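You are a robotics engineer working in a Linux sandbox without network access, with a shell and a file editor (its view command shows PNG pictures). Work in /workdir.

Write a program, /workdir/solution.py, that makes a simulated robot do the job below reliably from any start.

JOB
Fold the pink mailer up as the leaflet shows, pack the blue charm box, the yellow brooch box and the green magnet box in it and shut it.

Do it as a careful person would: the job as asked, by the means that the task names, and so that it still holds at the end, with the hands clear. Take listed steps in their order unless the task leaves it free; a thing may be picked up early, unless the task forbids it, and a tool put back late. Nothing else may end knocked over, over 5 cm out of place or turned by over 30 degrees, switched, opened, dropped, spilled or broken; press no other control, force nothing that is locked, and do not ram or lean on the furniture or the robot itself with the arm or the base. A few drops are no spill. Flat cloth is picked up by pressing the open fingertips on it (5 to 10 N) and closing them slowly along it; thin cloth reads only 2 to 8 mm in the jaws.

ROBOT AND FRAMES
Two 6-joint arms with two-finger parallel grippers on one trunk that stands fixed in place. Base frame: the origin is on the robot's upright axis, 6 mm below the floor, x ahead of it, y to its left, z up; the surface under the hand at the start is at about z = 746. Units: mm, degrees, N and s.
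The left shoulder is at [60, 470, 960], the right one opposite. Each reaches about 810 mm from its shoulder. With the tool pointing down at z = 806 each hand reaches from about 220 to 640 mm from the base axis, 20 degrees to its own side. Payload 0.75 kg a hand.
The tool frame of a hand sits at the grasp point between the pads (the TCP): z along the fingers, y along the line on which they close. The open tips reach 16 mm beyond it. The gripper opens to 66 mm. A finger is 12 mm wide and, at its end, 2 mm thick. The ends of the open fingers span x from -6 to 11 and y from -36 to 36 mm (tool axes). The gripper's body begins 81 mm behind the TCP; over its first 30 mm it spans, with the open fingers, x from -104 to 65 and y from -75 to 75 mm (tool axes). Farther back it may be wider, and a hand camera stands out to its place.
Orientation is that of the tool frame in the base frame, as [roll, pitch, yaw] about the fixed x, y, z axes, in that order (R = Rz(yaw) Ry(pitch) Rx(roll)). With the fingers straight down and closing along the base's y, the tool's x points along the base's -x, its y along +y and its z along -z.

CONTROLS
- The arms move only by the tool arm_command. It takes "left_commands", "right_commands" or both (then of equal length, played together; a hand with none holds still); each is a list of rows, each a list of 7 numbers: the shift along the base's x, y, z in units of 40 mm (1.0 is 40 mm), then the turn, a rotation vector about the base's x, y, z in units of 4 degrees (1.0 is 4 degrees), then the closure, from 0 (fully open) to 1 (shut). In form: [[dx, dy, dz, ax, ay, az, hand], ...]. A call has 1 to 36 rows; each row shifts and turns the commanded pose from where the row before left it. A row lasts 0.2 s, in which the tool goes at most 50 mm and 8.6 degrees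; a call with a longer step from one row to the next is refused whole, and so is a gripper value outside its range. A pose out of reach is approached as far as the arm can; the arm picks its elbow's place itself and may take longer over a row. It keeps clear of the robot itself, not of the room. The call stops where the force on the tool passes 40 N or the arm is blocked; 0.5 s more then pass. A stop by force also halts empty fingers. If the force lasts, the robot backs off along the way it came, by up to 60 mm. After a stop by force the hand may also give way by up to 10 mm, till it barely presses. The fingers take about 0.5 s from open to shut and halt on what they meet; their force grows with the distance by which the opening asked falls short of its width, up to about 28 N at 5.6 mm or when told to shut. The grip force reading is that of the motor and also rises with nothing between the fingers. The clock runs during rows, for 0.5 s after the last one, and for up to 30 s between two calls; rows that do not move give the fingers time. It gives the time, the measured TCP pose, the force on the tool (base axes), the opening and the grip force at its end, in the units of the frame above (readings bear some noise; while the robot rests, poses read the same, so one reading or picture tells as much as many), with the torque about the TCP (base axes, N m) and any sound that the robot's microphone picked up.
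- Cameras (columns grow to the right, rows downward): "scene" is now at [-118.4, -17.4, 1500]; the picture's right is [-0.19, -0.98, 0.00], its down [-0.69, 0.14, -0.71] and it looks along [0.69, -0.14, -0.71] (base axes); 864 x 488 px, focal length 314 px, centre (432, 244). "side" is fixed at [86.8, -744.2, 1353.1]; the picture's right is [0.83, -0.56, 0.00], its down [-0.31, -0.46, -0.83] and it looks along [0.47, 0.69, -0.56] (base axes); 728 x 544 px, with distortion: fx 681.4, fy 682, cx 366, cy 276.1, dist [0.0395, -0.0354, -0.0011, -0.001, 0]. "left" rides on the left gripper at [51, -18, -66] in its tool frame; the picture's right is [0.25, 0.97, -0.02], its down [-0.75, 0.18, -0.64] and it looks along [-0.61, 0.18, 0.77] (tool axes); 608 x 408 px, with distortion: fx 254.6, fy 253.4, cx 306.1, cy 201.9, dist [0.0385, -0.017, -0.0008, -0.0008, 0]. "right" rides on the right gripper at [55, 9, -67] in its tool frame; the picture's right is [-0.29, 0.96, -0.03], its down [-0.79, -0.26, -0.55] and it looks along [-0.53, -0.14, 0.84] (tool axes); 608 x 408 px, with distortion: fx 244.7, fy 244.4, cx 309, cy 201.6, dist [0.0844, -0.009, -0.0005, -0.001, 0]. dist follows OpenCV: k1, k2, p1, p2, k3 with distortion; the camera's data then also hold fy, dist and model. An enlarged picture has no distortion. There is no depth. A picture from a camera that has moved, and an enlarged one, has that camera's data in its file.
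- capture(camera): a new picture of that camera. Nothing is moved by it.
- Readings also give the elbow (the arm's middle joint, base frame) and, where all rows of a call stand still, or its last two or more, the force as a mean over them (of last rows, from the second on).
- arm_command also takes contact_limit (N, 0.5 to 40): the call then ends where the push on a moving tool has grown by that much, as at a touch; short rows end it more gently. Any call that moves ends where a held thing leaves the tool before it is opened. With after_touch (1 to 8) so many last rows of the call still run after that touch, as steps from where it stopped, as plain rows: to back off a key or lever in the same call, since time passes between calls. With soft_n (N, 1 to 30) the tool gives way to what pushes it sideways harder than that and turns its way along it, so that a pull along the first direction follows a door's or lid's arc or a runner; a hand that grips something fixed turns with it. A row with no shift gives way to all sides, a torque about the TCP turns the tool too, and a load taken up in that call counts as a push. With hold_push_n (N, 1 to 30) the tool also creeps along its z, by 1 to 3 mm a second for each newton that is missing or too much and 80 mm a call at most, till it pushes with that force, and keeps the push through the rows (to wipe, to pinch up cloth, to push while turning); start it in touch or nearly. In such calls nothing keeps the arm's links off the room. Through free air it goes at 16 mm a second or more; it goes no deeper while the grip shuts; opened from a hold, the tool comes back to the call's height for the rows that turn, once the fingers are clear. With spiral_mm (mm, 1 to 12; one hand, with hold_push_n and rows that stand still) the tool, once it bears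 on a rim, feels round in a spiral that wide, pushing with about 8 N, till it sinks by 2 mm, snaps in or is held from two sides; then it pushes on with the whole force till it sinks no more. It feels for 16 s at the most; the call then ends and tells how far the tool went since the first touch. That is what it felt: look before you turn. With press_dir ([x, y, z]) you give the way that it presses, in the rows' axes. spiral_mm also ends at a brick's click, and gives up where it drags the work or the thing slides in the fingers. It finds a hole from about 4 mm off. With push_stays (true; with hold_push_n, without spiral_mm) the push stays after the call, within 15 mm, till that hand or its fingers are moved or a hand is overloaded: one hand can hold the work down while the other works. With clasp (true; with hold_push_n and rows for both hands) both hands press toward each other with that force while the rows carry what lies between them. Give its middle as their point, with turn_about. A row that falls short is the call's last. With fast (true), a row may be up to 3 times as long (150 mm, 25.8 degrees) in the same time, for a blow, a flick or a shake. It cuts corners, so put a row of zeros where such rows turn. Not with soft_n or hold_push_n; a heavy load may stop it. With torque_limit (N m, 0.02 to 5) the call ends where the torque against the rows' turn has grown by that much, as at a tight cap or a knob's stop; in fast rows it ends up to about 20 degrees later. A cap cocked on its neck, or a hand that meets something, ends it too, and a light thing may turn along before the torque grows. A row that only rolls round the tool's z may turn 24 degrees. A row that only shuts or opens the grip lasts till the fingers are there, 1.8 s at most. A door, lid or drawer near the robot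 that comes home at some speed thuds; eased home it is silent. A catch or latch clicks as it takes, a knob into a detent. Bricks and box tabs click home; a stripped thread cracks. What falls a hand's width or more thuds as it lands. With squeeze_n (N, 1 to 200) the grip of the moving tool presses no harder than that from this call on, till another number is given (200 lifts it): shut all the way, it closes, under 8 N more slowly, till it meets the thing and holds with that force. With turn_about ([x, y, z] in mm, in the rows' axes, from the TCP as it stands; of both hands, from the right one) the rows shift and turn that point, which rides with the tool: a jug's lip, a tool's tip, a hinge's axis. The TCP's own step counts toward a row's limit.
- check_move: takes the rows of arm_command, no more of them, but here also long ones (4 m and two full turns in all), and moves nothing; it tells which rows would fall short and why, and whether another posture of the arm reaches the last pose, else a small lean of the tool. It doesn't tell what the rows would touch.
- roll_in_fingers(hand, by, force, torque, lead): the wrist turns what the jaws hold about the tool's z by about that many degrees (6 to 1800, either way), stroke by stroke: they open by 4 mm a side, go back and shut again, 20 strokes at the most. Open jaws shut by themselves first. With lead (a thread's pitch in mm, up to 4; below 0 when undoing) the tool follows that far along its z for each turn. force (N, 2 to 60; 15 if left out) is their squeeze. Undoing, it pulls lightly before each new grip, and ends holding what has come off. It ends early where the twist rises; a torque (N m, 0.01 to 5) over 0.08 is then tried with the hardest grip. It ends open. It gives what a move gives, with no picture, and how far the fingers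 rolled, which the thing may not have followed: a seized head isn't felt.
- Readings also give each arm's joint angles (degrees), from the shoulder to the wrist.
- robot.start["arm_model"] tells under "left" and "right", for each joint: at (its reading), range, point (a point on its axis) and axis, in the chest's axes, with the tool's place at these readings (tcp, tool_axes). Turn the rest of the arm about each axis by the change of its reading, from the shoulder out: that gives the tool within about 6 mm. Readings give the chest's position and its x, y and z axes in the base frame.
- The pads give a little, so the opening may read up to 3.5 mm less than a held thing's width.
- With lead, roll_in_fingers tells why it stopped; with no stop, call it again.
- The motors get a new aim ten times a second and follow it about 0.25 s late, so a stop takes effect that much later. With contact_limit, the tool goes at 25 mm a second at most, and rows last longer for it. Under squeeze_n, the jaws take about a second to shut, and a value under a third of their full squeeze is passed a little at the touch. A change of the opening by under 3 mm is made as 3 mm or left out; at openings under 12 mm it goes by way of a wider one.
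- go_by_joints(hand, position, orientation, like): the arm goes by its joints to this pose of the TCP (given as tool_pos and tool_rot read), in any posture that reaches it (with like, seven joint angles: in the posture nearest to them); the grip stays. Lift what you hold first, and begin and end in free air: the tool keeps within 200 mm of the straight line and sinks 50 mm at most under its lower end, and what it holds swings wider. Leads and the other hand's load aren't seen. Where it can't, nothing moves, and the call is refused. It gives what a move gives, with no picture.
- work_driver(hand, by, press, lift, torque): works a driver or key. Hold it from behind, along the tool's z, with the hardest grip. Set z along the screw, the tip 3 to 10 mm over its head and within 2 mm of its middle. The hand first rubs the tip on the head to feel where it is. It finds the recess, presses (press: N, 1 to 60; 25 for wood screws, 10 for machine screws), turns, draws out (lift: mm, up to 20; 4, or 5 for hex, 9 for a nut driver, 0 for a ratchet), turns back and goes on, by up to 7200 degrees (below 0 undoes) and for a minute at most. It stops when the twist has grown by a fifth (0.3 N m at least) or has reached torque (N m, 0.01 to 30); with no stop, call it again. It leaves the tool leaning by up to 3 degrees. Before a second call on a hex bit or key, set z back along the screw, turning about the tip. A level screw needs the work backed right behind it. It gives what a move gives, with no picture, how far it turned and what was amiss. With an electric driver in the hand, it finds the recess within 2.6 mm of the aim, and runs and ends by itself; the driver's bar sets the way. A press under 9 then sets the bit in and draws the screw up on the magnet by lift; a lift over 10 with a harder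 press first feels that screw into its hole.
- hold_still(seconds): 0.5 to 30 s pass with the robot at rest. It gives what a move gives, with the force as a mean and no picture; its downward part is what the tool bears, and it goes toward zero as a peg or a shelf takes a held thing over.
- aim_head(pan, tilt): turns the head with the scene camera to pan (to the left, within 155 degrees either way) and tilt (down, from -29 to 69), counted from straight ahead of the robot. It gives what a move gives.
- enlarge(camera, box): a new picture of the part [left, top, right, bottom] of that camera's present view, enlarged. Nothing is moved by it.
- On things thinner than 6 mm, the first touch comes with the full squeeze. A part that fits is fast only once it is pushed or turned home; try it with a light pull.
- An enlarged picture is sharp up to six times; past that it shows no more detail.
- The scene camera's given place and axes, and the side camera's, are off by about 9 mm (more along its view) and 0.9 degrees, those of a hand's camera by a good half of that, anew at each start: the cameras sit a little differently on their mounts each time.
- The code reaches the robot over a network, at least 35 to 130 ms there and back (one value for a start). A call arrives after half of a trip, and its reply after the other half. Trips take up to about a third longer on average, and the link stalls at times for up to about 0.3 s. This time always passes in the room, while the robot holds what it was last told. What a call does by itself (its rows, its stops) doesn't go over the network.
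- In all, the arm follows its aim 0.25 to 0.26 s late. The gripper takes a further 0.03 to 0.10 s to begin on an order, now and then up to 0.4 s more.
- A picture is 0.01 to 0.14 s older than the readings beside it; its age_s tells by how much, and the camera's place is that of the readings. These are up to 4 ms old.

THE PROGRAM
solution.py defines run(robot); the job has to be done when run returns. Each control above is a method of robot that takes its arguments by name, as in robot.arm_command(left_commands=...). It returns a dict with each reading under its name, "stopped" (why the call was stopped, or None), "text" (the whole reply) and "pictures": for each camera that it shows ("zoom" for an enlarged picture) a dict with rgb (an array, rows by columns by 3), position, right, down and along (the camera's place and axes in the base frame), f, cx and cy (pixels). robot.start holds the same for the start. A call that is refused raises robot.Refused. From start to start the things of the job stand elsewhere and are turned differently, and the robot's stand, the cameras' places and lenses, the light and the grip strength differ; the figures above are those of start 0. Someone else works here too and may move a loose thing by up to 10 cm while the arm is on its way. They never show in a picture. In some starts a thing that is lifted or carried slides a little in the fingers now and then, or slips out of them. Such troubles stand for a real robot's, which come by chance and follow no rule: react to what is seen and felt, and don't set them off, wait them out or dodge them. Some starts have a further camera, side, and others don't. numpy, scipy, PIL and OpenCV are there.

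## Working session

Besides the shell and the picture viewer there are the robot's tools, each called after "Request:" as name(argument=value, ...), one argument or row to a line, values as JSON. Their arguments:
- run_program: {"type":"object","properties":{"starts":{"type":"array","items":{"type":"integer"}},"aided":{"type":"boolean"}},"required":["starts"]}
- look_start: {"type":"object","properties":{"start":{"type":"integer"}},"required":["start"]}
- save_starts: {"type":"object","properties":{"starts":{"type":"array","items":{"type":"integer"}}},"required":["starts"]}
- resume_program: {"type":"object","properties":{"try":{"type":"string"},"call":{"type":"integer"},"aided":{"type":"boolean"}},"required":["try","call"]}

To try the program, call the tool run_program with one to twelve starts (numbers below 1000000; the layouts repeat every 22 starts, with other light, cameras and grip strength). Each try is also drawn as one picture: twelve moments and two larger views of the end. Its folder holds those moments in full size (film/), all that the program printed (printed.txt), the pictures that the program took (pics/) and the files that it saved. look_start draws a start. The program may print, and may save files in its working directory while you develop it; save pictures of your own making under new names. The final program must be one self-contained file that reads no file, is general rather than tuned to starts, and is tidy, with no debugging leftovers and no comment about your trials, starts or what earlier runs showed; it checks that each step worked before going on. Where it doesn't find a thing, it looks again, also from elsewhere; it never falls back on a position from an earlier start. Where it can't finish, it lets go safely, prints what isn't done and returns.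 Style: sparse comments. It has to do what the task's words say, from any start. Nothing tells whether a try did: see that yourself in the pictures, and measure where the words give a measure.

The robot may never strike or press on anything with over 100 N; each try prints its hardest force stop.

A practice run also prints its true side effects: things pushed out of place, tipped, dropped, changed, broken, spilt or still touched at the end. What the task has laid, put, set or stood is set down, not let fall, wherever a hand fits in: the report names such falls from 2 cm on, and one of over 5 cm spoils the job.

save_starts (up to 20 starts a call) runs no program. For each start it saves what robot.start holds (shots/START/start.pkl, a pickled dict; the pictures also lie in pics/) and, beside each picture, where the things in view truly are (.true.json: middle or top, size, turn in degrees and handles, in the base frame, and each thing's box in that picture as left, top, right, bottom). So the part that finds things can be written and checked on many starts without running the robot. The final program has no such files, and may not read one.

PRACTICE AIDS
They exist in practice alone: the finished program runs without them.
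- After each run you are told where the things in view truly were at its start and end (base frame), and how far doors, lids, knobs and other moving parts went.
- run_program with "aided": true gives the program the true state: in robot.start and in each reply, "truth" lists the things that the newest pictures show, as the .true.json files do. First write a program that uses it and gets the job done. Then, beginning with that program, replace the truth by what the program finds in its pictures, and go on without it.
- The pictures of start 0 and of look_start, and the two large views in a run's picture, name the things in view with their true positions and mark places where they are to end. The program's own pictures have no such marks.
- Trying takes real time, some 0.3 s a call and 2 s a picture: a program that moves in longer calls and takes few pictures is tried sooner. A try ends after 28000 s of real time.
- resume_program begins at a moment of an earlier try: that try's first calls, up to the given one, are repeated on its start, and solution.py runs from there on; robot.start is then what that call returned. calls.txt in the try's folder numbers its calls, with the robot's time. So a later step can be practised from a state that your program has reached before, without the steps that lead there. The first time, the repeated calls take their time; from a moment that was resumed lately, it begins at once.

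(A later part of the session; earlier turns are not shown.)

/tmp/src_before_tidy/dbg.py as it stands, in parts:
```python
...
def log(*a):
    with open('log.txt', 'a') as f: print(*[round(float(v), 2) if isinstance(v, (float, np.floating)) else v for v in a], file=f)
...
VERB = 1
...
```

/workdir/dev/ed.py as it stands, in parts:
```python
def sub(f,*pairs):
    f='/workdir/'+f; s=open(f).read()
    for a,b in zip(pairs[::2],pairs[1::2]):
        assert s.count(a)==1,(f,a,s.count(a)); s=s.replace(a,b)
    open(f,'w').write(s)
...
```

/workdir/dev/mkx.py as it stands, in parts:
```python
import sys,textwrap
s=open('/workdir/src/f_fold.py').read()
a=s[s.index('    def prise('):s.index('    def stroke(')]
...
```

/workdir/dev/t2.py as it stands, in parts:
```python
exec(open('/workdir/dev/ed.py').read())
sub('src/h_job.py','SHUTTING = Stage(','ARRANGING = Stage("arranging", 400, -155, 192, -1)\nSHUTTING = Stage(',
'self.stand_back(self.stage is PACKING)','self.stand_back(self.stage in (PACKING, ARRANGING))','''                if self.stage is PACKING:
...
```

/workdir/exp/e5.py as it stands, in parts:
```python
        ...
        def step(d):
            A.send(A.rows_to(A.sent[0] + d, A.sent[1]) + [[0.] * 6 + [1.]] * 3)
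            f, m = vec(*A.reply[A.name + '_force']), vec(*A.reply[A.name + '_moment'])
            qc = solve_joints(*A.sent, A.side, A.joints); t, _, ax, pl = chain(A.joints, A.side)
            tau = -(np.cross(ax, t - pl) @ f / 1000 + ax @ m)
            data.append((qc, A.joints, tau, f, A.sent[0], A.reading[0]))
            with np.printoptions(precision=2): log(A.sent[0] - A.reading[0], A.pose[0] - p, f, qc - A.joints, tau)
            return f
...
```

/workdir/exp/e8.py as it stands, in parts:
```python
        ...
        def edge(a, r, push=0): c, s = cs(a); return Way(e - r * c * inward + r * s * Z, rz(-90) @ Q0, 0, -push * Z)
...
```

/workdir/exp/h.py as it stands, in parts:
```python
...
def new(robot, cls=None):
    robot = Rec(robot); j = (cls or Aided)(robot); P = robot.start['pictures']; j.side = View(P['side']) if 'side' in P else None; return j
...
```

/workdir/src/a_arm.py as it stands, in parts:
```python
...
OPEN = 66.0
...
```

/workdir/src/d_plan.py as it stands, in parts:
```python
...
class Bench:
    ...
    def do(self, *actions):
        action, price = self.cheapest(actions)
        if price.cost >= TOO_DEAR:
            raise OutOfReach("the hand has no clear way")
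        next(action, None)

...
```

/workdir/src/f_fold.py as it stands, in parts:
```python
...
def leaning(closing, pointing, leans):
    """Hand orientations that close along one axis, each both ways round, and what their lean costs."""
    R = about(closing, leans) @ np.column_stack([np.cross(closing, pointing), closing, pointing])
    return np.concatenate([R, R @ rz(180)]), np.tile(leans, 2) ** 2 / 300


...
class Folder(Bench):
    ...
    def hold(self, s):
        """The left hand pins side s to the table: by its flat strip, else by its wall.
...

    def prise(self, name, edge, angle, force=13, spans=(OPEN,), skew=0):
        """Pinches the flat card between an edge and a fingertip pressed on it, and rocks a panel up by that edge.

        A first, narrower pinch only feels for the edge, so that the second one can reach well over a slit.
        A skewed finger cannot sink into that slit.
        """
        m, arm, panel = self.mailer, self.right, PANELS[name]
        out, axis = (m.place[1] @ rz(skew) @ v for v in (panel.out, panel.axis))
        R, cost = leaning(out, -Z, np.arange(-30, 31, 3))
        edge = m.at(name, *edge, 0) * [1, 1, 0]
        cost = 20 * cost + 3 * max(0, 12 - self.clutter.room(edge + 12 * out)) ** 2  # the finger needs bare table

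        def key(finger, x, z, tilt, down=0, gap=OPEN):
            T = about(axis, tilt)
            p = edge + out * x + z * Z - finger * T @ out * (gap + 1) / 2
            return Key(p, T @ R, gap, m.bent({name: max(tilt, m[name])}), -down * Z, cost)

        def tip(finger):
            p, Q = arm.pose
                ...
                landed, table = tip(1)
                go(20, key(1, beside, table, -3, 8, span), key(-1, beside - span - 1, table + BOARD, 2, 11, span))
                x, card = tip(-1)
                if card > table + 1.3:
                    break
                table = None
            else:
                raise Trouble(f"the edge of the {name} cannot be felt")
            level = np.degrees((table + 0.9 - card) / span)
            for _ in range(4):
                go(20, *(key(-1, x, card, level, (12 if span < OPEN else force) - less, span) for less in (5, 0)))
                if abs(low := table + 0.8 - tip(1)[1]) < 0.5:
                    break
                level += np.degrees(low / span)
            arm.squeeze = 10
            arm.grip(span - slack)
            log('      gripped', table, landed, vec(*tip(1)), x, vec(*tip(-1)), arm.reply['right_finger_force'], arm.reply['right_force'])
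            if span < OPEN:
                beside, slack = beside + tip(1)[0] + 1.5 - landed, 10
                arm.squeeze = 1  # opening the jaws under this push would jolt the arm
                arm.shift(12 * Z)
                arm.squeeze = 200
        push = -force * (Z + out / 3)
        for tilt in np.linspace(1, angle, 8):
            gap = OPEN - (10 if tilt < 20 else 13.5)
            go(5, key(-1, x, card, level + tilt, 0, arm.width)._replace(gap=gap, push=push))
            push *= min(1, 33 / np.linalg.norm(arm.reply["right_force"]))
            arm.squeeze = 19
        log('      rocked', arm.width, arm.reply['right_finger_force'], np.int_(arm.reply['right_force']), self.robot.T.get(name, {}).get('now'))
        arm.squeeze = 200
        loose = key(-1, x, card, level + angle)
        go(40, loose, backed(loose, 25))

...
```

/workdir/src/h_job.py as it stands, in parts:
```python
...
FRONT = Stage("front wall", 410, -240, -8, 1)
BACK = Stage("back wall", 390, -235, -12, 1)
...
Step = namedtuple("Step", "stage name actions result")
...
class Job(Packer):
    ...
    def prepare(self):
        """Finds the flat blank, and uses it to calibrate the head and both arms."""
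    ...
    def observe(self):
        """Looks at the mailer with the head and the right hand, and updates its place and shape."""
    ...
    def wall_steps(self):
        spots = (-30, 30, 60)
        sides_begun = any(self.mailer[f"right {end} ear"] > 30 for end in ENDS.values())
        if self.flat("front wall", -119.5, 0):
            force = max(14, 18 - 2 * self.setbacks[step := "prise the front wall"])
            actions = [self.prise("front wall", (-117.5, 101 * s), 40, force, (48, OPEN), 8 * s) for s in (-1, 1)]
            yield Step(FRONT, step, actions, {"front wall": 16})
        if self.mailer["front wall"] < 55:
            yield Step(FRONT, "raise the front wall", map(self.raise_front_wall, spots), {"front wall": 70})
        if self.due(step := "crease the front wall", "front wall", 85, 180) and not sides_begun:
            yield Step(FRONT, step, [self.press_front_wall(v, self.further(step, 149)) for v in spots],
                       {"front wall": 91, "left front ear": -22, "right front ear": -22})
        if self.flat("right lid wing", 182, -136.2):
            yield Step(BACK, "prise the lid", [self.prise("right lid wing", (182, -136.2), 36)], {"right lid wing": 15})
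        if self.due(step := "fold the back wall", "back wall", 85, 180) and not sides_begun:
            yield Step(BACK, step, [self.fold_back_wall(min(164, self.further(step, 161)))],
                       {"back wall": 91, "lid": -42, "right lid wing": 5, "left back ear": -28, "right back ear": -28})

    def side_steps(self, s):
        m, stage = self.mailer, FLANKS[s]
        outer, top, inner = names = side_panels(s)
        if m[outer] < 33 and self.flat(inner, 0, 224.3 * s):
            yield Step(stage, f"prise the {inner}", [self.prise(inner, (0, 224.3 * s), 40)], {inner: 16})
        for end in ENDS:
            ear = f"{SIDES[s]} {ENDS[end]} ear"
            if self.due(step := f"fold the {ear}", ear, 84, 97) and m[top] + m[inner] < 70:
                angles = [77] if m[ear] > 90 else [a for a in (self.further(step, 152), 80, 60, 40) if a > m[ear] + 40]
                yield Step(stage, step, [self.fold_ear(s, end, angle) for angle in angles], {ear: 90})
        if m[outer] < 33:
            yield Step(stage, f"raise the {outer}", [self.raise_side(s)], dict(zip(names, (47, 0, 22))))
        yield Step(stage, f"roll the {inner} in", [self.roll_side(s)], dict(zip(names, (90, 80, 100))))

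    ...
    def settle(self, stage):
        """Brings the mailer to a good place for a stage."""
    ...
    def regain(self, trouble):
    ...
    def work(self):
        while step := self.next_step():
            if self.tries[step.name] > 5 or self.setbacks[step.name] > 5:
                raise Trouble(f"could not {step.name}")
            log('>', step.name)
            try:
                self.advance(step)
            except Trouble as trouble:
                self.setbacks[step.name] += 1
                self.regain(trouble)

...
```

```bash
cd /workdir && sed -i '/LAST\[:\] = \[\]; globals/d; /LAST\[:\] = \[np.sum(np.abs(fit.fun/d' src/b_vis.py && cat > /tmp/e.py <<'EOF'
import sys; sys.path.insert(0,'dev')
from ed import *
sub('src/f_fold.py',"def prise(self, name, edge, angle, force=13,","def prise(self, name, edge, angle, attempt, force=13,",
"""        A skewed finger cannot sink into that slit.
""","""        A skewed finger cannot sink into that slit; it leans so that its lowest corner meets the edge.
        Each attempt has its own height of the finger over the table, and its own squeeze.
""",
"""        R, cost = leaning(out, -Z, np.arange(-30, 31, 3))
""","""        height, squeeze = ((0.4, 15), (0.1, 15), (0.3, 11), (0.6, 19))[attempt % 4]
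        leans = np.arange(-30, 31, 3)
        R, cost = leaning(out, -Z, leans - skew / 4)
        cost = 20 * cost + np.tile(np.where(leans * skew > 0, 12, 2) * np.abs(leans), 2)
""",
"        cost = 20 * cost + 3 * max(0, 12","        cost += 3 * max(0, 12",
"table + 0.9 - card","table + height + 0.1 - card","table + 0.8 - tip","table + height - tip",
"            arm.squeeze = 19\n","            arm.squeeze = squeeze\n")
sub('src/h_job.py',"""            force = max(14, 18 - 2 * self.setbacks[step := "prise the front wall"])
            actions = [self.prise("front wall", (-117.5, 101 * s), 40, force, (48, OPEN), 8 * s) for s in (-1, 1)]
""","""            step = "prise the front wall"
            force = max(13, 16 - 1.5 * self.setbacks[step])
            actions = [self.prise("front wall", (-117.5, 101 * s), 40, self.tries[step], force, (48, OPEN), 8 * s)
                       for s in (-1, 1)]
""","""            yield Step(BACK, "prise the lid", [self.prise("right lid wing", (182, -136.2), 36)], {"right lid wing": 15})
""","""            step, wing = "prise the lid", "right lid wing"
            yield Step(BACK, step, [self.prise(wing, (182, -136.2), 36, self.tries[step])], {wing: 15})
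""","""            yield Step(stage, f"prise the {inner}", [self.prise(inner, (0, 224.3 * s), 40)], {inner: 16})
""","""            step = f"prise the {inner}"
            yield Step(stage, step, [self.prise(inner, (0, 224.3 * s), 40, self.tries[step])], {inner: 16})
""","self.tries[step.name] > 5 or self.setbacks[step.name] > 5","self.tries[step.name] > 7 or self.setbacks[step.name] > 6")
EOF
python3 /tmp/e.py; cat > exp/e3.py <<'EOF'
def run(robot):
    global VERB; VERB = 0
    j = new(robot); j.prepare()
    def att(name, stage, mk):
        global VERB
        for k in range(2):
            try:
                if j.stage is None: j.settle(FRONT)
                if not j.held: j.do(j.hold(1)); j.observe()
                log('> prise the', name); VERB = 3; j.result = {name: 16}; j.do(*mk(k)); VERB = 0; j.observe()
            except OutOfReach: VERB = 0; return log('reach')
            except Trouble as t: VERB = 0; j.regain(t); j.stage = FRONT
            if j.mailer[name] > 8: return
    att('front wall', FRONT, lambda k: [j.prise("front wall", (-117.5, 101 * s), 40, k, 16, (48, OPEN), 8 * s) for s in (-1, 1)])
    att('right inner wall', FRONT, lambda k: [j.prise('right inner wall', (0, -224.3), 40, k)])
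    att('right lid wing', FRONT, lambda k: [j.prise('right lid wing', (182, -136.2), 36, k)])
EOF
./b.sh exp/h.py exp/e3.py
```

```text
(no output)
```

Request:
run_program(
  starts=[104,100,85,89,91,84,92,95,96,103],
  aided=true,
)

```text
start 104: the program ran to its end; ended at 297 s after 137 calls; force stops 0; side effects: mailer left inner is still touched; picture: runs/115_start104/film.png
truly, at the start (base frame, mm): pink mailer middle [368.0, -335.0, 744.0], turned -84.0 degrees; blue charm box middle [423.0, -22.0, 756.0], turned -24.0 degrees; pink mailer inside top [372.0, -334.0, 745.0], turned -84.0 degrees; yellow brooch box middle [522.0, -44.0, 756.0], turned -103.0 degrees; green magnet box middle [360.0, 38.0, 756.0], turned 50.0 degrees; white order tray middle [437.0, -4.0, 749.0], turned -113.0 degrees; pink mailer left inner wall middle [347.0, -142.0, 744.0], turned to 0.0 degrees (shut 90.0, open 0.0); pink mailer front wall middle [281.0, -344.0, 744.0], turned to 0.0 degrees (shut 90.0, open 0.0); pink mailer right front ear middle [294.0, -458.0, 744.0], turned to -0.0 degrees (shut 90.0, open 0.0); pink mailer right outer wall middle [382.0, -459.0, 744.0], turned to -0.0 degrees (shut 90.0, open 0.0); pink mailer left wall top middle [351.0, -176.0, 744.0], turned to 0.0 degrees (shut 90.0, open 0.0); pink mailer right wall top middle [385.0, -494.0, 744.0], turned to 0.0 degrees (shut 90.0, open 0.0); pink mailer back wall middle [456.0, -325.0, 744.0], turned to -0.0 degrees (shut 90.0, open 0.0); pink mailer right back ear middle [467.0, -440.0, 744.0], turned to 0.0 degrees (shut 90.0, open 0.0); pink mailer right inner wall middle [389.0, -528.0, 744.0], turned to 0.0 degrees (shut 90.0, open 0.0); pink mailer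 left outer wall middle [355.0, -210.0, 744.0], turned to -0.0 degrees (shut 90.0, open 0.0)
truly, at the end (base frame, mm): pink mailer middle [388.0, -351.0, 744.0], turned -71.0 degrees; blue charm box middle [423.0, -22.0, 756.0], turned -24.0 degrees; pink mailer inside top [392.0, -350.0, 745.0], turned -71.0 degrees; yellow brooch box middle [522.0, -44.0, 756.0], turned -103.0 degrees; green magnet box middle [360.0, 38.0, 756.0], turned 50.0 degrees; pink mailer left inner wall middle [325.0, -168.0, 744.0], turned to 0.2 degrees (shut 90.0, open 0.0); pink mailer left wall top middle [336.0, -200.0, 744.0], turned to -0.2 degrees (shut 90.0, open 0.0); pink mailer left outer wall middle [347.0, -233.0, 744.0], turned to -0.0 degrees (shut 90.0, open 0.0); pink mailer left front ear middle [270.0, -271.0, 752.0], turned to -0.0 degrees (shut 90.0, open 0.0); pink mailer left back ear middle [433.0, -214.0, 744.0], turned to 0.0 degrees (shut 90.0, open 0.0); white order tray middle [437.0, -4.0, 749.0], turned -113.0 degrees; pink mailer left lid wing middle [519.0, -195.0, 744.0], turned to 0.0 degrees (shut 90.0, open 0.0); pink mailer front wall middle [306.0, -380.0, 752.0], turned to 14.9 degrees (shut 90.0, open 0.0); pink mailer back wall middle [472.0, -323.0, 744.0], turned to -0.0 degrees (shut 90.0, open 0.0); pink mailer lid middle [553.0, -294.0, 744.0], turned to 0.0 degrees (shut 90.0, open 0.0); pink mailer right inner wall middle [451.0, -534.0, 753.0], turned to 16.3 degrees (shut 90.0, open 0.0)
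truly, parts that move: pink mailer left inner wall turns from 90 (shut) to 0 (open) degrees: 0 at the start, 0 to 0.3 on the way, 0.2 at the end; pink mailer front wall turns from 90 (shut) to 0 (open) degrees: 0 at the start, -0.1 to 38.5 on the way, 14.9 at the end; pink mailer right front ear turns from 90 (shut) to 0 (open) degrees: -0 at the start, -3.8 to -0 on the way, -1.1 at the end; pink mailer right outer wall turns from 90 (shut) to 0 (open) degrees: -0 at the start, -0.1 to 0.1 on the way, 0 at the end; pink mailer left wall top turns from 90 (shut) to 0 (open) degrees: 0 at the start, -0.2 to 0 on the way, -0.2 at the end; pink mailer right wall top turns from 90 (shut) to 0 (open) degrees: 0 at the start, 0 to 6.4 on the way, -0 at the end; pink mailer back wall turns from 90 (shut) to 0 (open) degrees: -0 at the start, -0 to -0 on the way, -0 at the end; pink mailer right back ear turns from 90 (shut) to 0 (open) degrees: 0 at the start, 0 to 0.1 on the way, 0.1 at the end

start 100: the program ran to its end; ended at 314 s after 139 calls; force stops 0; side effects: mailer left inner is still touched; picture: runs/115_start100/film.png
truly, at the start (base frame, mm): pink mailer middle [328.0, -362.0, 738.0], turned -75.0 degrees; blue charm box middle [329.0, -16.0, 749.0], turned -96.0 degrees; pink mailer inside top [332.0, -361.0, 739.0], turned -75.0 degrees; yellow brooch box middle [483.0, -66.0, 749.0], turned 97.0 degrees; green magnet box middle [413.0, -34.0, 749.0], turned 94.0 degrees; white order tray middle [405.0, -45.0, 742.0], turned -102.0 degrees; pink mailer right back ear middle [441.0, -450.0, 738.0], turned to 0.0 degrees (shut 90.0, open 0.0); pink mailer back wall middle [413.0, -339.0, 738.0], turned to -0.0 degrees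 (shut 90.0, open 0.0); pink mailer right outer wall middle [360.0, -482.0, 738.0], turned to -0.0 degrees (shut 90.0, open 0.0); pink mailer right wall top middle [369.0, -516.0, 738.0], turned to 0.0 degrees (shut 90.0, open 0.0); pink mailer left inner wall middle [277.0, -174.0, 738.0], turned to 0.0 degrees (shut 90.0, open 0.0); pink mailer right lid wing middle [524.0, -418.0, 738.0], turned to 0.0 degrees (shut 90.0, open 0.0); pink mailer lid middle [496.0, -316.0, 738.0], turned to -0.0 degrees (shut 90.0, open 0.0); pink mailer right inner wall middle [378.0, -549.0, 738.0], turned to 0.0 degrees (shut 90.0, open 0.0); pink mailer right front ear middle [274.0, -495.0, 738.0], turned to -0.0 degrees (shut 90.0, open 0.0); pink mailer front wall middle [243.0, -385.0, 738.0], turned to 0.0 degrees (shut 90.0, open 0.0)
truly, at the end (base frame, mm): pink mailer middle [374.0, -345.0, 738.0], turned -65.0 degrees; blue charm box middle [329.0, -16.0, 749.0], turned -96.0 degrees; pink mailer inside top [378.0, -343.0, 739.0], turned -65.0 degrees; yellow brooch box middle [483.0, -66.0, 749.0], turned 97.0 degrees; green magnet box middle [413.0, -34.0, 749.0], turned 94.0 degrees; pink mailer left inner wall middle [291.0, -170.0, 738.0], turned to 0.3 degrees (shut 90.0, open 0.0); pink mailer left wall top middle [306.0, -201.0, 738.0], turned to -0.2 degrees (shut 90.0, open 0.0); pink mailer left outer wall middle [321.0, -232.0, 738.0], turned to -0.1 degrees (shut 90.0, open 0.0); pink mailer left front ear middle [248.0, -278.0, 745.0], turned to -0.0 degrees (shut 90.0, open 0.0); pink mailer left back ear middle [403.0, -204.0, 738.0], turned to 0.0 degrees (shut 90.0, open 0.0); white order tray middle [405.0, -45.0, 742.0], turned -102.0 degrees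; pink mailer left lid wing middle [487.0, -175.0, 738.0], turned to 0.0 degrees (shut 90.0, open 0.0); pink mailer front wall middle [296.0, -382.0, 746.0], turned to 14.7 degrees (shut 90.0, open 0.0); pink mailer back wall middle [454.0, -307.0, 738.0], turned to -0.1 degrees (shut 90.0, open 0.0); pink mailer lid middle [532.0, -271.0, 738.0], turned to 0.1 degrees (shut 90.0, open 0.0); pink mailer right inner wall middle [457.0, -520.0, 746.0], turned to 15.6 degrees (shut 90.0, open 0.0)
truly, parts that move: pink mailer right back ear turns from 90 (shut) to 0 (open) degrees: 0 at the start, 0 to 0.2 on the way, 0.2 at the end; pink mailer back wall turns from 90 (shut) to 0 (open) degrees: -0 at the start, -0.1 to -0 on the way, -0.1 at the end; pink mailer right outer wall turns from 90 (shut) to 0 (open) degrees: -0 at the start, -0.1 to 0.2 on the way, -0 at the end; pink mailer right wall top turns from 90 (shut) to 0 (open) degrees: 0 at the start, 0 to 7.2 on the way, -0 at the end; pink mailer left inner wall turns from 90 (shut) to 0 (open) degrees: 0 at the start, 0 to 0.5 on the way, 0.3 at the end; pink mailer right lid wing turns from 90 (shut) to 0 (open) degrees: 0 at the start, 0 to 39.8 on the way, 15.6 at the end; pink mailer lid turns from 90 (shut) to 0 (open) degrees: -0 at the start, -0 to 0.1 on the way, 0.1 at the end; pink mailer right inner wall turns from 90 (shut) to 0 (open) degrees: 0 at the start, 0 to 39.7 on the way, 15.6 at the end

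start 85: the program ran to its end; ended at 290 s after 130 calls; force stops 0; side effects: mailer left inner is still touched; picture: runs/115_start85/film.png
truly, at the start (base frame, mm): pink mailer middle [397.0, -326.0, 744.0], turned -72.0 degrees; blue charm box middle [296.0, -60.0, 756.0], turned -65.0 degrees; pink mailer inside top [401.0, -325.0, 745.0], turned -72.0 degrees; yellow brooch box middle [458.0, -19.0, 756.0], turned 121.0 degrees; green magnet box middle [372.0, -26.0, 756.0], turned -80.0 degrees; white order tray middle [367.0, -21.0, 748.0], turned -77.0 degrees; pink mailer left inner wall middle [339.0, -141.0, 744.0], turned to 0.0 degrees (shut 90.0, open 0.0); pink mailer right front ear middle [349.0, -462.0, 744.0], turned to -0.0 degrees (shut 90.0, open 0.0); pink mailer right outer wall middle [435.0, -445.0, 744.0], turned to -0.0 degrees (shut 90.0, open 0.0); pink mailer right wall top middle [446.0, -478.0, 744.0], turned to 0.0 degrees (shut 90.0, open 0.0); pink mailer left wall top middle [349.0, -173.0, 744.0], turned to 0.0 degrees (shut 90.0, open 0.0); pink mailer right inner wall middle [456.0, -511.0, 744.0], turned to 0.0 degrees (shut 90.0, open 0.0); pink mailer front wall middle [314.0, -352.0, 744.0], turned to 0.0 degrees (shut 90.0, open 0.0); pink mailer left outer wall middle [359.0, -207.0, 744.0], turned to -0.0 degrees (shut 90.0, open 0.0); pink mailer right back ear middle [515.0, -409.0, 744.0], turned to 0.0 degrees (shut 90.0, open 0.0); pink mailer left front ear middle [280.0, -242.0, 744.0], turned to -0.0 degrees (shut 90.0, open 0.0)
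truly, at the end (base frame, mm): pink mailer middle [399.0, -325.0, 744.0], turned -72.0 degrees; blue charm box middle [296.0, -60.0, 756.0], turned -65.0 degrees; pink mailer inside top [402.0, -323.0, 745.0], turned -72.0 degrees; yellow brooch box middle [458.0, -19.0, 756.0], turned 121.0 degrees; green magnet box middle [372.0, -26.0, 756.0], turned -80.0 degrees; pink mailer left inner wall middle [338.0, -140.0, 744.0], turned to 0.4 degrees (shut 90.0, open 0.0); pink mailer left wall top middle [349.0, -173.0, 744.0], turned to -0.3 degrees (shut 90.0, open 0.0); pink mailer left outer wall middle [360.0, -206.0, 744.0], turned to -0.0 degrees (shut 90.0, open 0.0); pink mailer left front ear middle [282.0, -242.0, 752.0], turned to -0.0 degrees (shut 90.0, open 0.0); pink mailer left back ear middle [445.0, -188.0, 744.0], turned to -0.0 degrees (shut 90.0, open 0.0); white order tray middle [367.0, -21.0, 748.0], turned -77.0 degrees; pink mailer left lid wing middle [532.0, -170.0, 744.0], turned to 0.0 degrees (shut 90.0, open 0.0); pink mailer front wall middle [316.0, -352.0, 752.0], turned to 15.4 degrees (shut 90.0, open 0.0); pink mailer back wall middle [482.0, -297.0, 744.0], turned to -0.0 degrees (shut 90.0, open 0.0); pink mailer lid middle [564.0, -270.0, 744.0], turned to 0.0 degrees (shut 90.0, open 0.0); pink mailer right inner wall middle [459.0, -508.0, 752.0], turned to 15.7 degrees (shut 90.0, open 0.0)
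truly, parts that move: pink mailer left inner wall turns from 90 (shut) to 0 (open) degrees: 0 at the start, 0 to 0.8 on the way, 0.4 at the end; pink mailer right front ear turns from 90 (shut) to 0 (open) degrees: -0 at the start, -0 to 5.1 on the way, 1 at the end; pink mailer right outer wall turns from 90 (shut) to 0 (open) degrees: -0 at the start, -0 to 0.4 on the way, 0.1 at the end; pink mailer right wall top turns from 90 (shut) to 0 (open) degrees: 0 at the start, -0.1 to 2.7 on the way, -0.1 at the end; pink mailer left wall top turns from 90 (shut) to 0 (open) degrees: 0 at the start, -0.3 to 0.3 on the way, -0.3 at the end; pink mailer right inner wall turns from 90 (shut) to 0 (open) degrees: 0 at the start, 0 to 39.4 on the way, 15.7 at the end; pink mailer front wall turns from 90 (shut) to 0 (open) degrees: 0 at the start, -0.1 to 38.9 on the way, 15.4 at the end; pink mailer left outer wall turns from 90 (shut) to 0 (open) degrees: -0 at the start, -1.3 to -0 on the way, -0 at the end

start 89: the program ran to its end; ended at 348 s after 150 calls; force stops 0; side effects: mailer left inner is still touched; picture: runs/115_start89/film.png
truly, at the start (base frame, mm): pink mailer middle [328.0, -200.0, 740.0], turned -97.0 degrees; blue charm box middle [357.0, 235.0, 751.0], turned 132.0 degrees; pink mailer inside top [332.0, -200.0, 741.0], turned -97.0 degrees; yellow brooch box middle [285.0, 113.0, 751.0], turned 52.0 degrees; green magnet box middle [322.0, 180.0, 751.0], turned 125.0 degrees; pink mailer left outer wall middle [343.0, -76.0, 740.0], turned to -0.0 degrees (shut 90.0, open 0.0); pink mailer left wall top middle [347.0, -41.0, 740.0], turned to 0.0 degrees (shut 90.0, open 0.0); pink mailer left front ear middle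 [255.0, -75.0, 740.0], turned to -0.0 degrees (shut 90.0, open 0.0); pink mailer left back ear middle [428.0, -96.0, 740.0], turned to 0.0 degrees (shut 90.0, open 0.0); pink mailer front wall middle [241.0, -189.0, 740.0], turned to 0.0 degrees (shut 90.0, open 0.0); pink mailer back wall middle [415.0, -210.0, 740.0], turned to -0.0 degrees (shut 90.0, open 0.0); pink mailer left inner wall middle [351.0, -7.0, 740.0], turned to 0.0 degrees (shut 90.0, open 0.0); white order tray middle [328.0, 162.0, 744.0], turned 147.0 degrees; pink mailer left lid wing middle [514.0, -116.0, 740.0], turned to 0.0 degrees (shut 90.0, open 0.0); pink mailer right outer wall middle [313.0, -324.0, 740.0], turned to -0.0 degrees (shut 90.0, open 0.0); pink mailer lid middle [501.0, -221.0, 740.0], turned to -0.0 degrees (shut 90.0, open 0.0)
truly, at the end (base frame, mm): pink mailer middle [346.0, -253.0, 740.0], turned -66.0 degrees; blue charm box middle [357.0, 235.0, 751.0], turned 132.0 degrees; pink mailer inside top [349.0, -251.0, 741.0], turned -66.0 degrees; yellow brooch box middle [285.0, 113.0, 751.0], turned 52.0 degrees; green magnet box middle [322.0, 180.0, 751.0], turned 125.0 degrees; pink mailer left inner wall middle [268.0, -75.0, 740.0], turned to 0.4 degrees (shut 90.0, open 0.0); pink mailer left wall top middle [281.0, -107.0, 740.0], turned to -0.3 degrees (shut 90.0, open 0.0); pink mailer left outer wall middle [295.0, -139.0, 740.0], turned to -0.0 degrees (shut 90.0, open 0.0); pink mailer left back ear middle [379.0, -113.0, 740.0], turned to 0.0 degrees (shut 90.0, open 0.0); pink mailer left front ear middle [221.0, -182.0, 748.0], turned to -0.0 degrees (shut 90.0, open 0.0); pink mailer left lid wing middle [463.0, -86.0, 740.0], turned to 0.0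 degrees (shut 90.0, open 0.0); pink mailer back wall middle [426.0, -218.0, 740.0], turned to -0.0 degrees (shut 90.0, open 0.0); pink mailer front wall middle [266.0, -288.0, 748.0], turned to 15.7 degrees (shut 90.0, open 0.0); white order tray middle [328.0, 162.0, 744.0], turned 147.0 degrees; pink mailer lid middle [505.0, -183.0, 740.0], turned to 0.0 degrees (shut 90.0, open 0.0); pink mailer right inner wall middle [423.0, -430.0, 748.0], turned to 15.9 degrees (shut 90.0, open 0.0)
truly, parts that move: pink mailer left outer wall turns from 90 (shut) to 0 (open) degrees: -0 at the start, -2.9 to -0 on the way, -0 at the end; pink mailer left wall top turns from 90 (shut) to 0 (open) degrees: 0 at the start, -0.3 to 0.7 on the way, -0.3 at the end; pink mailer left front ear turns from 90 (shut) to 0 (open) degrees: -0 at the start, -0 to -0 on the way, -0 at the end; pink mailer left back ear turns from 90 (shut) to 0 (open) degrees: 0 at the start, 0 to 0 on the way, 0 at the end; pink mailer front wall turns from 90 (shut) to 0 (open) degrees: 0 at the start, 0 to 38.9 on the way, 15.7 at the end; pink mailer back wall turns from 90 (shut) to 0 (open) degrees: -0 at the start, -0 to -0 on the way, -0 at the end; pink mailer left inner wall turns from 90 (shut) to 0 (open) degrees: 0 at the start, 0 to 1.5 on the way, 0.4 at the end; pink mailer left lid wing turns from 90 (shut) to 0 (open) degrees: 0 at the start, 0 to 0 on the way, 0 at the end

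start 91: the program ran to its end; ended at 392 s after 171 calls; force stops 1, the hardest at 40 N; side effects: mailer left inner is still touched; picture: runs/115_start91/film.png
truly, at the start (base frame, mm): pink mailer middle [404.0, -231.0, 735.0], turned -104.0 degrees; blue charm box middle [519.0, 41.0, 746.0], turned -116.0 degrees; pink mailer inside top [408.0, -232.0, 736.0], turned -104.0 degrees; yellow brooch box middle [358.0, 82.0, 746.0], turned -101.0 degrees; green magnet box middle [436.0, 68.0, 746.0], turned 82.0 degrees; pink mailer right outer wall middle [374.0, -352.0, 735.0], turned to -0.0 degrees (shut 90.0, open 0.0); pink mailer right back ear middle [460.0, -363.0, 735.0], turned to 0.0 degrees (shut 90.0, open 0.0); pink mailer right wall top middle [365.0, -386.0, 735.0], turned to 0.0 degrees (shut 90.0, open 0.0); pink mailer right inner wall middle [357.0, -420.0, 735.0], turned to 0.0 degrees (shut 90.0, open 0.0); pink mailer right front ear middle [292.0, -322.0, 735.0], turned to -0.0 degrees (shut 90.0, open 0.0); pink mailer back wall middle [489.0, -252.0, 735.0], turned to -0.0 degrees (shut 90.0, open 0.0); pink mailer right lid wing middle [548.0, -375.0, 735.0], turned to 0.0 degrees (shut 90.0, open 0.0); pink mailer front wall middle [319.0, -210.0, 735.0], turned to 0.0 degrees (shut 90.0, open 0.0); pink mailer lid middle [573.0, -273.0, 735.0], turned to -0.0 degrees (shut 90.0, open 0.0); pink mailer left back ear middle [515.0, -140.0, 735.0], turned to 0.0 degrees (shut 90.0, open 0.0); pink mailer left outer wall middle [434.0, -110.0, 735.0], turned to -0.0 degrees (shut 90.0, open 0.0)
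truly, at the end (base frame, mm): pink mailer middle [403.0, -226.0, 735.0], turned -103.0 degrees; blue charm box middle [518.0, 44.0, 746.0], turned -116.0 degrees; pink mailer inside top [407.0, -227.0, 736.0], turned -103.0 degrees; yellow brooch box middle [359.0, 86.0, 746.0], turned -102.0 degrees; green magnet box middle [436.0, 71.0, 746.0], turned 81.0 degrees; pink mailer left inner wall middle [446.0, -37.0, 735.0], turned to 0.4 degrees (shut 90.0, open 0.0); pink mailer left wall top middle [438.0, -70.0, 735.0], turned to -0.3 degrees (shut 90.0, open 0.0); pink mailer left outer wall middle [430.0, -104.0, 735.0], turned to -0.0 degrees (shut 90.0, open 0.0); white order tray middle [440.0, 62.0, 739.0], turned 78.0 degrees; pink mailer left front ear middle [344.0, -95.0, 738.0], turned to 1.1 degrees (shut 90.0, open 0.0); pink mailer left back ear middle [513.0, -133.0, 735.0], turned to 1.3 degrees (shut 90.0, open 0.0); pink mailer left lid wing middle [597.0, -162.0, 735.0], turned to 1.3 degrees (shut 90.0, open 0.0); pink mailer front wall middle [317.0, -207.0, 738.0], turned to 5.7 degrees (shut 90.0, open 0.0); pink mailer back wall middle [489.0, -246.0, 735.0], turned to -0.0 degrees (shut 90.0, open 0.0); pink mailer lid middle [573.0, -265.0, 735.0], turned to 0.0 degrees (shut 90.0, open 0.0); pink mailer right inner wall middle [360.0, -414.0, 743.0], turned to 15.6 degrees (shut 90.0, open 0.0)
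truly, parts that move: pink mailer right outer wall turns from 90 (shut) to 0 (open) degrees: -0 at the start, -0 to 0.1 on the way, 0 at the end; pink mailer right back ear turns from 90 (shut) to 0 (open) degrees: 0 at the start, 0 to 0.1 on the way, 0.1 at the end; pink mailer right wall top turns from 90 (shut) to 0 (open) degrees: 0 at the start, -0.5 to 0.2 on the way, -0.2 at the end; pink mailer right inner wall turns from 90 (shut) to 0 (open) degrees: 0 at the start, -0.1 to 39.4 on the way, 15.6 at the end; pink mailer right front ear turns from 90 (shut) to 0 (open) degrees: -0 at the start, -0 to -0 on the way, -0 at the end; pink mailer back wall turns from 90 (shut) to 0 (open) degrees: -0 at the start, -0.1 to -0 on the way, -0 at the end; pink mailer right lid wing turns from 90 (shut) to 0 (open) degrees: 0 at the start, 0 to 39.2 on the way, 15.1 at the end; pink mailer front wall turns from 90 (shut) to 0 (open) degrees: 0 at the start, 0 to 21.8 on the way, 5.7 at the end
Setback: the right arm was stopped in row 7 (right hand): the force on the tool passed its limit at 40 N (the readings are from after the stop); the commanded pose is now the measured one

start 84: the program ran to its end; ended at 303 s after 135 calls; force stops 0; side effects: mailer left inner is still touched; picture: runs/115_start84/film.png
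truly, at the start (base frame, mm): pink mailer middle [384.0, -320.0, 732.0], turned -117.0 degrees; blue charm box middle [340.0, 68.0, 744.0], turned -77.0 degrees; pink mailer inside top [387.0, -321.0, 734.0], turned -117.0 degrees; yellow brooch box middle [398.0, 66.0, 744.0], turned 100.0 degrees; green magnet box middle [471.0, 61.0, 744.0], turned 107.0 degrees; pink mailer front wall middle [305.0, -280.0, 732.0], turned to 0.0 degrees (shut 90.0, open 0.0); pink mailer right front ear middle [255.0, -384.0, 732.0], turned to -0.0 degrees (shut 90.0, open 0.0); pink mailer right outer wall middle [328.0, -431.0, 732.0], turned to -0.0 degrees (shut 90.0, open 0.0); pink mailer left front ear middle [358.0, -178.0, 732.0], turned to -0.0 degrees (shut 90.0, open 0.0); pink mailer back wall middle [463.0, -359.0, 732.0], turned to -0.0 degrees (shut 90.0, open 0.0); pink mailer left outer wall middle [440.0, -208.0, 732.0], turned to -0.0 degrees (shut 90.0, open 0.0); pink mailer right wall top middle [312.0, -462.0, 732.0], turned to 0.0 degrees (shut 90.0, open 0.0); white order tray middle [409.0, 61.0, 737.0], turned -96.0 degrees; pink mailer right back ear middle [410.0, -461.0, 732.0], turned to 0.0 degrees (shut 90.0, open 0.0); pink mailer left wall top middle [455.0, -177.0, 732.0], turned to 0.0 degrees (shut 90.0, open 0.0); pink mailer right inner wall middle [297.0, -493.0, 732.0], turned to 0.0 degrees (shut 90.0, open 0.0)
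truly, at the end (base frame, mm): pink mailer middle [407.0, -256.0, 732.0], turned -102.0 degrees; blue charm box middle [340.0, 68.0, 744.0], turned -77.0 degrees; pink mailer inside top [411.0, -257.0, 734.0], turned -102.0 degrees; yellow brooch box middle [398.0, 66.0, 744.0], turned 100.0 degrees; green magnet box middle [471.0, 61.0, 744.0], turned 107.0 degrees; pink mailer left inner wall middle [447.0, -66.0, 732.0], turned to 0.3 degrees (shut 90.0, open 0.0); pink mailer left wall top middle [440.0, -100.0, 732.0], turned to -0.2 degrees (shut 90.0, open 0.0); pink mailer left outer wall middle [433.0, -134.0, 732.0], turned to -0.1 degrees (shut 90.0, open 0.0); pink mailer left front ear middle [347.0, -126.0, 739.0], turned to -0.0 degrees (shut 90.0, open 0.0); pink mailer left back ear middle [516.0, -161.0, 732.0], turned to 0.1 degrees (shut 90.0, open 0.0); white order tray middle [409.0, 61.0, 737.0], turned -96.0 degrees; pink mailer left lid wing middle [600.0, -189.0, 732.0], turned to 0.1 degrees (shut 90.0, open 0.0); pink mailer front wall middle [322.0, -239.0, 739.0], turned to 12.7 degrees (shut 90.0, open 0.0); pink mailer back wall middle [494.0, -274.0, 732.0], turned to -0.0 degrees (shut 90.0, open 0.0); pink mailer lid middle [578.0, -292.0, 732.0], turned to 0.0 degrees (shut 90.0, open 0.0); pink mailer right inner wall middle [368.0, -445.0, 741.0], turned to 16.0 degrees (shut 90.0, open 0.0)
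truly, parts that move: pink mailer front wall turns from 90 (shut) to 0 (open) degrees: 0 at the start, 0 to 33.5 on the way, 12.7 at the end; pink mailer right front ear turns from 90 (shut) to 0 (open) degrees: -0 at the start, -2.9 to 0.2 on the way, -0.9 at the end; pink mailer right outer wall turns from 90 (shut) to 0 (open) degrees: -0 at the start, -0 to -0 on the way, -0 at the end; pink mailer left front ear turns from 90 (shut) to 0 (open) degrees: -0 at the start, -0 to -0 on the way, -0 at the end; pink mailer back wall turns from 90 (shut) to 0 (open) degrees: -0 at the start, -0.1 to -0 on the way, -0 at the end; pink mailer left outer wall turns from 90 (shut) to 0 (open) degrees: -0 at the start, -0.1 to -0 on the way, -0.1 at the end; pink mailer right wall top turns from 90 (shut) to 0 (open) degrees: 0 at the start, -0.2 to 0.3 on the way, -0 at the end; pink mailer right back ear turns from 90 (shut) to 0 (open) degrees: 0 at the start, 0 to 0.1 on the way, 0.1 at the end

start 92: the program ran to its end; ended at 364 s after 156 calls; force stops 0; side effects: mailer left inner is still touched; picture: runs/115_start92/film.png
truly, at the start (base frame, mm): pink mailer middle [352.0, -175.0, 738.0], turned -107.0 degrees; blue charm box middle [356.0, 130.0, 749.0], turned -27.0 degrees; pink mailer inside top [356.0, -176.0, 739.0], turned -107.0 degrees; yellow brooch box middle [433.0, 106.0, 749.0], turned 86.0 degrees; green magnet box middle [269.0, 134.0, 749.0], turned 88.0 degrees; pink mailer back wall middle [436.0, -201.0, 738.0], turned to -0.0 degrees (shut 90.0, open 0.0); pink mailer right back ear middle [400.0, -310.0, 738.0], turned to 0.0 degrees (shut 90.0, open 0.0); pink mailer right outer wall middle [314.0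, -294.0, 738.0], turned to -0.0 degrees (shut 90.0, open 0.0); pink mailer lid middle [518.0, -227.0, 738.0], turned to -0.0 degrees (shut 90.0, open 0.0); pink mailer right wall top middle [304.0, -327.0, 738.0], turned to 0.0 degrees (shut 90.0, open 0.0); pink mailer front wall middle [268.0, -148.0, 738.0], turned to 0.0 degrees (shut 90.0, open 0.0); pink mailer right lid wing middle [487.0, -328.0, 738.0], turned to 0.0 degrees (shut 90.0, open 0.0); pink mailer left back ear middle [469.0, -91.0, 738.0], turned to 0.0 degrees (shut 90.0, open 0.0); pink mailer right front ear middle [235.0, -258.0, 738.0], turned to -0.0 degrees (shut 90.0, open 0.0); pink mailer left outer wall middle [389.0, -55.0, 738.0], turned to -0.0 degrees (shut 90.0, open 0.0); pink mailer right inner wall middle [294.0, -360.0, 738.0], turned to 0.0 degrees (shut 90.0, open 0.0)
truly, at the end (base frame, mm): pink mailer middle [355.0, -174.0, 738.0], turned -107.0 degrees; blue charm box middle [356.0, 130.0, 749.0], turned -27.0 degrees; pink mailer inside top [358.0, -176.0, 739.0], turned -107.0 degrees; yellow brooch box middle [433.0, 106.0, 749.0], turned 86.0 degrees; green magnet box middle [269.0, 134.0, 749.0], turned 88.0 degrees; pink mailer left inner wall middle [411.0, 11.0, 738.0], turned to 0.4 degrees (shut 90.0, open 0.0); pink mailer left wall top middle [401.0, -21.0, 738.0], turned to -0.3 degrees (shut 90.0, open 0.0); pink mailer left outer wall middle [391.0, -55.0, 738.0], turned to -0.0 degrees (shut 90.0, open 0.0); pink mailer left front ear middle [307.0, -40.0, 749.0], turned to -0.3 degrees (shut 90.0, open 0.0); pink mailer left back ear middle [471.0, -90.0, 738.0], turned to 1.2 degrees (shut 90.0, open 0.0); white order tray middle [344.0, 126.0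, 742.0], turned -96.0 degrees; pink mailer left lid wing middle [552.0, -124.0, 738.0], turned to 1.3 degrees (shut 90.0, open 0.0); pink mailer front wall middle [273.0, -150.0, 749.0], turned to 21.3 degrees (shut 90.0, open 0.0); pink mailer back wall middle [439.0, -200.0, 738.0], turned to -0.0 degrees (shut 90.0, open 0.0); pink mailer lid middle [522.0, -225.0, 738.0], turned to 0.0 degrees (shut 90.0, open 0.0); pink mailer right inner wall middle [299.0, -359.0, 746.0], turned to 15.7 degrees (shut 90.0, open 0.0)
truly, parts that move: pink mailer back wall turns from 90 (shut) to 0 (open) degrees: -0 at the start, -0 to 0.2 on the way, -0 at the end; pink mailer right back ear turns from 90 (shut) to 0 (open) degrees: 0 at the start, 0 to 0.1 on the way, 0.1 at the end; pink mailer right outer wall turns from 90 (shut) to 0 (open) degrees: -0 at the start, -0 to 0.7 on the way, 0 at the end; pink mailer lid turns from 90 (shut) to 0 (open) degrees: -0 at the start, -0 to -0 on the way, 0 at the end; pink mailer right wall top turns from 90 (shut) to 0 (open) degrees: 0 at the start, -0.6 to 0.1 on the way, -0.1 at the end; pink mailer front wall turns from 90 (shut) to 0 (open) degrees: 0 at the start, 0 to 49.5 on the way, 21.3 at the end; pink mailer right lid wing turns from 90 (shut) to 0 (open) degrees: 0 at the start, 0 to 39.2 on the way, 15.1 at the end; pink mailer left back ear turns from 90 (shut) to 0 (open) degrees: 0 at the start, 0 to 3.2 on the way, 1.2 at the end

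start 95: the program ran to its end; ended at 273 s after 125 calls; force stops 0; side effects: mailer left inner is still touched; picture: runs/115_start95/film.png
truly, at the start (base frame, mm): pink mailer middle [392.0, -240.0, 751.0], turned -118.0 degrees; blue charm box middle [404.0, 68.0, 763.0], turned 159.0 degrees; pink mailer inside top [396.0, -242.0, 753.0], turned -118.0 degrees; yellow brooch box middle [400.0, 159.0, 763.0], turned 41.0 degrees; green magnet box middle [397.0, 242.0, 763.0], turned 118.0 degrees; pink mailer front wall middle [315.0, -199.0, 751.0], turned to 0.0 degrees (shut 90.0, open 0.0); pink mailer back wall middle [470.0, -282.0, 751.0], turned to -0.0 degrees (shut 90.0, open 0.0); pink mailer right outer wall middle [333.0, -350.0, 751.0], turned to -0.0 degrees (shut 90.0, open 0.0); pink mailer right front ear middle [262.0, -301.0, 751.0], turned to -0.0 degrees (shut 90.0, open 0.0); pink mailer right back ear middle [414.0, -383.0, 751.0], turned to 0.0 degrees (shut 90.0, open 0.0); pink mailer right wall top middle [317.0, -381.0, 751.0], turned to 0.0 degrees (shut 90.0, open 0.0); pink mailer left outer wall middle [451.0, -130.0, 751.0], turned to -0.0 degrees (shut 90.0, open 0.0); pink mailer left front ear middle [370.0, -98.0, 751.0], turned to -0.0 degrees (shut 90.0, open 0.0); pink mailer left back ear middle [523.0, -180.0, 751.0], turned to 0.0 degrees (shut 90.0, open 0.0); pink mailer right inner wall middle [300.0, -411.0, 751.0], turned to 0.0 degrees (shut 90.0, open 0.0); pink mailer lid middle [546.0, -323.0, 751.0], turned to -0.0 degrees (shut 90.0, open 0.0)
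truly, at the end (base frame, mm): pink mailer middle [398.0, -242.0, 751.0], turned -117.0 degrees; blue charm box middle [404.0, 68.0, 763.0], turned 159.0 degrees; pink mailer inside top [401.0, -244.0, 753.0], turned -117.0 degrees; yellow brooch box middle [400.0, 159.0, 763.0], turned 41.0 degrees; green magnet box middle [397.0, 242.0, 763.0], turned 118.0 degrees; pink mailer left inner wall middle [485.0, -69.0, 751.0], turned to 0.3 degrees (shut 90.0, open 0.0); pink mailer left wall top middle [469.0, -99.0, 751.0], turned to -0.2 degrees (shut 90.0, open 0.0); pink mailer left outer wall middle [454.0, -131.0, 751.0], turned to -0.0 degrees (shut 90.0, open 0.0); pink mailer left front ear middle [373.0, -101.0, 759.0], turned to -0.0 degrees (shut 90.0, open 0.0); pink mailer left back ear middle [527.0, -178.0, 751.0], turned to 0.0 degrees (shut 90.0, open 0.0); pink mailer left lid wing middle [601.0, -227.0, 751.0], turned to 0.0 degrees (shut 90.0, open 0.0); pink mailer front wall middle [320.0, -203.0, 759.0], turned to 14.9 degrees (shut 90.0, open 0.0); pink mailer back wall middle [476.0, -282.0, 751.0], turned to -0.0 degrees (shut 90.0, open 0.0); white order tray middle [400.0, 159.0, 756.0], turned -178.0 degrees; pink mailer lid middle [554.0, -320.0, 751.0], turned to 0.0 degrees (shut 90.0, open 0.0); pink mailer right lid wing middle [507.0, -414.0, 758.0], turned to 15.8 degrees (shut 90.0, open 0.0)
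truly, parts that move: pink mailer front wall turns from 90 (shut) to 0 (open) degrees: 0 at the start, 0 to 38.7 on the way, 14.9 at the end; pink mailer back wall turns from 90 (shut) to 0 (open) degrees: -0 at the start, -0 to -0 on the way, -0 at the end; pink mailer right outer wall turns from 90 (shut) to 0 (open) degrees: -0 at the start, -0 to 0.2 on the way, 0 at the end; pink mailer right front ear turns from 90 (shut) to 0 (open) degrees: -0 at the start, -0 to 4.9 on the way, 0.8 at the end; pink mailer right back ear turns from 90 (shut) to 0 (open) degrees: 0 at the start, 0 to 0.2 on the way, 0.2 at the end; pink mailer right wall top turns from 90 (shut) to 0 (open) degrees: 0 at the start, -0.5 to 0.1 on the way, -0.2 at the end; pink mailer left outer wall turns from 90 (shut) to 0 (open) degrees: -0 at the start, -0.7 to -0 on the way, -0 at the end; pink mailer left front ear turns from 90 (shut) to 0 (open) degrees: -0 at the start, -0 to -0 on the way, -0 at the end

start 96: the program ran to its end; ended at 373 s after 166 calls; force stops 0; side effects: mailer left inner is still touched; picture: runs/115_start96/film.png
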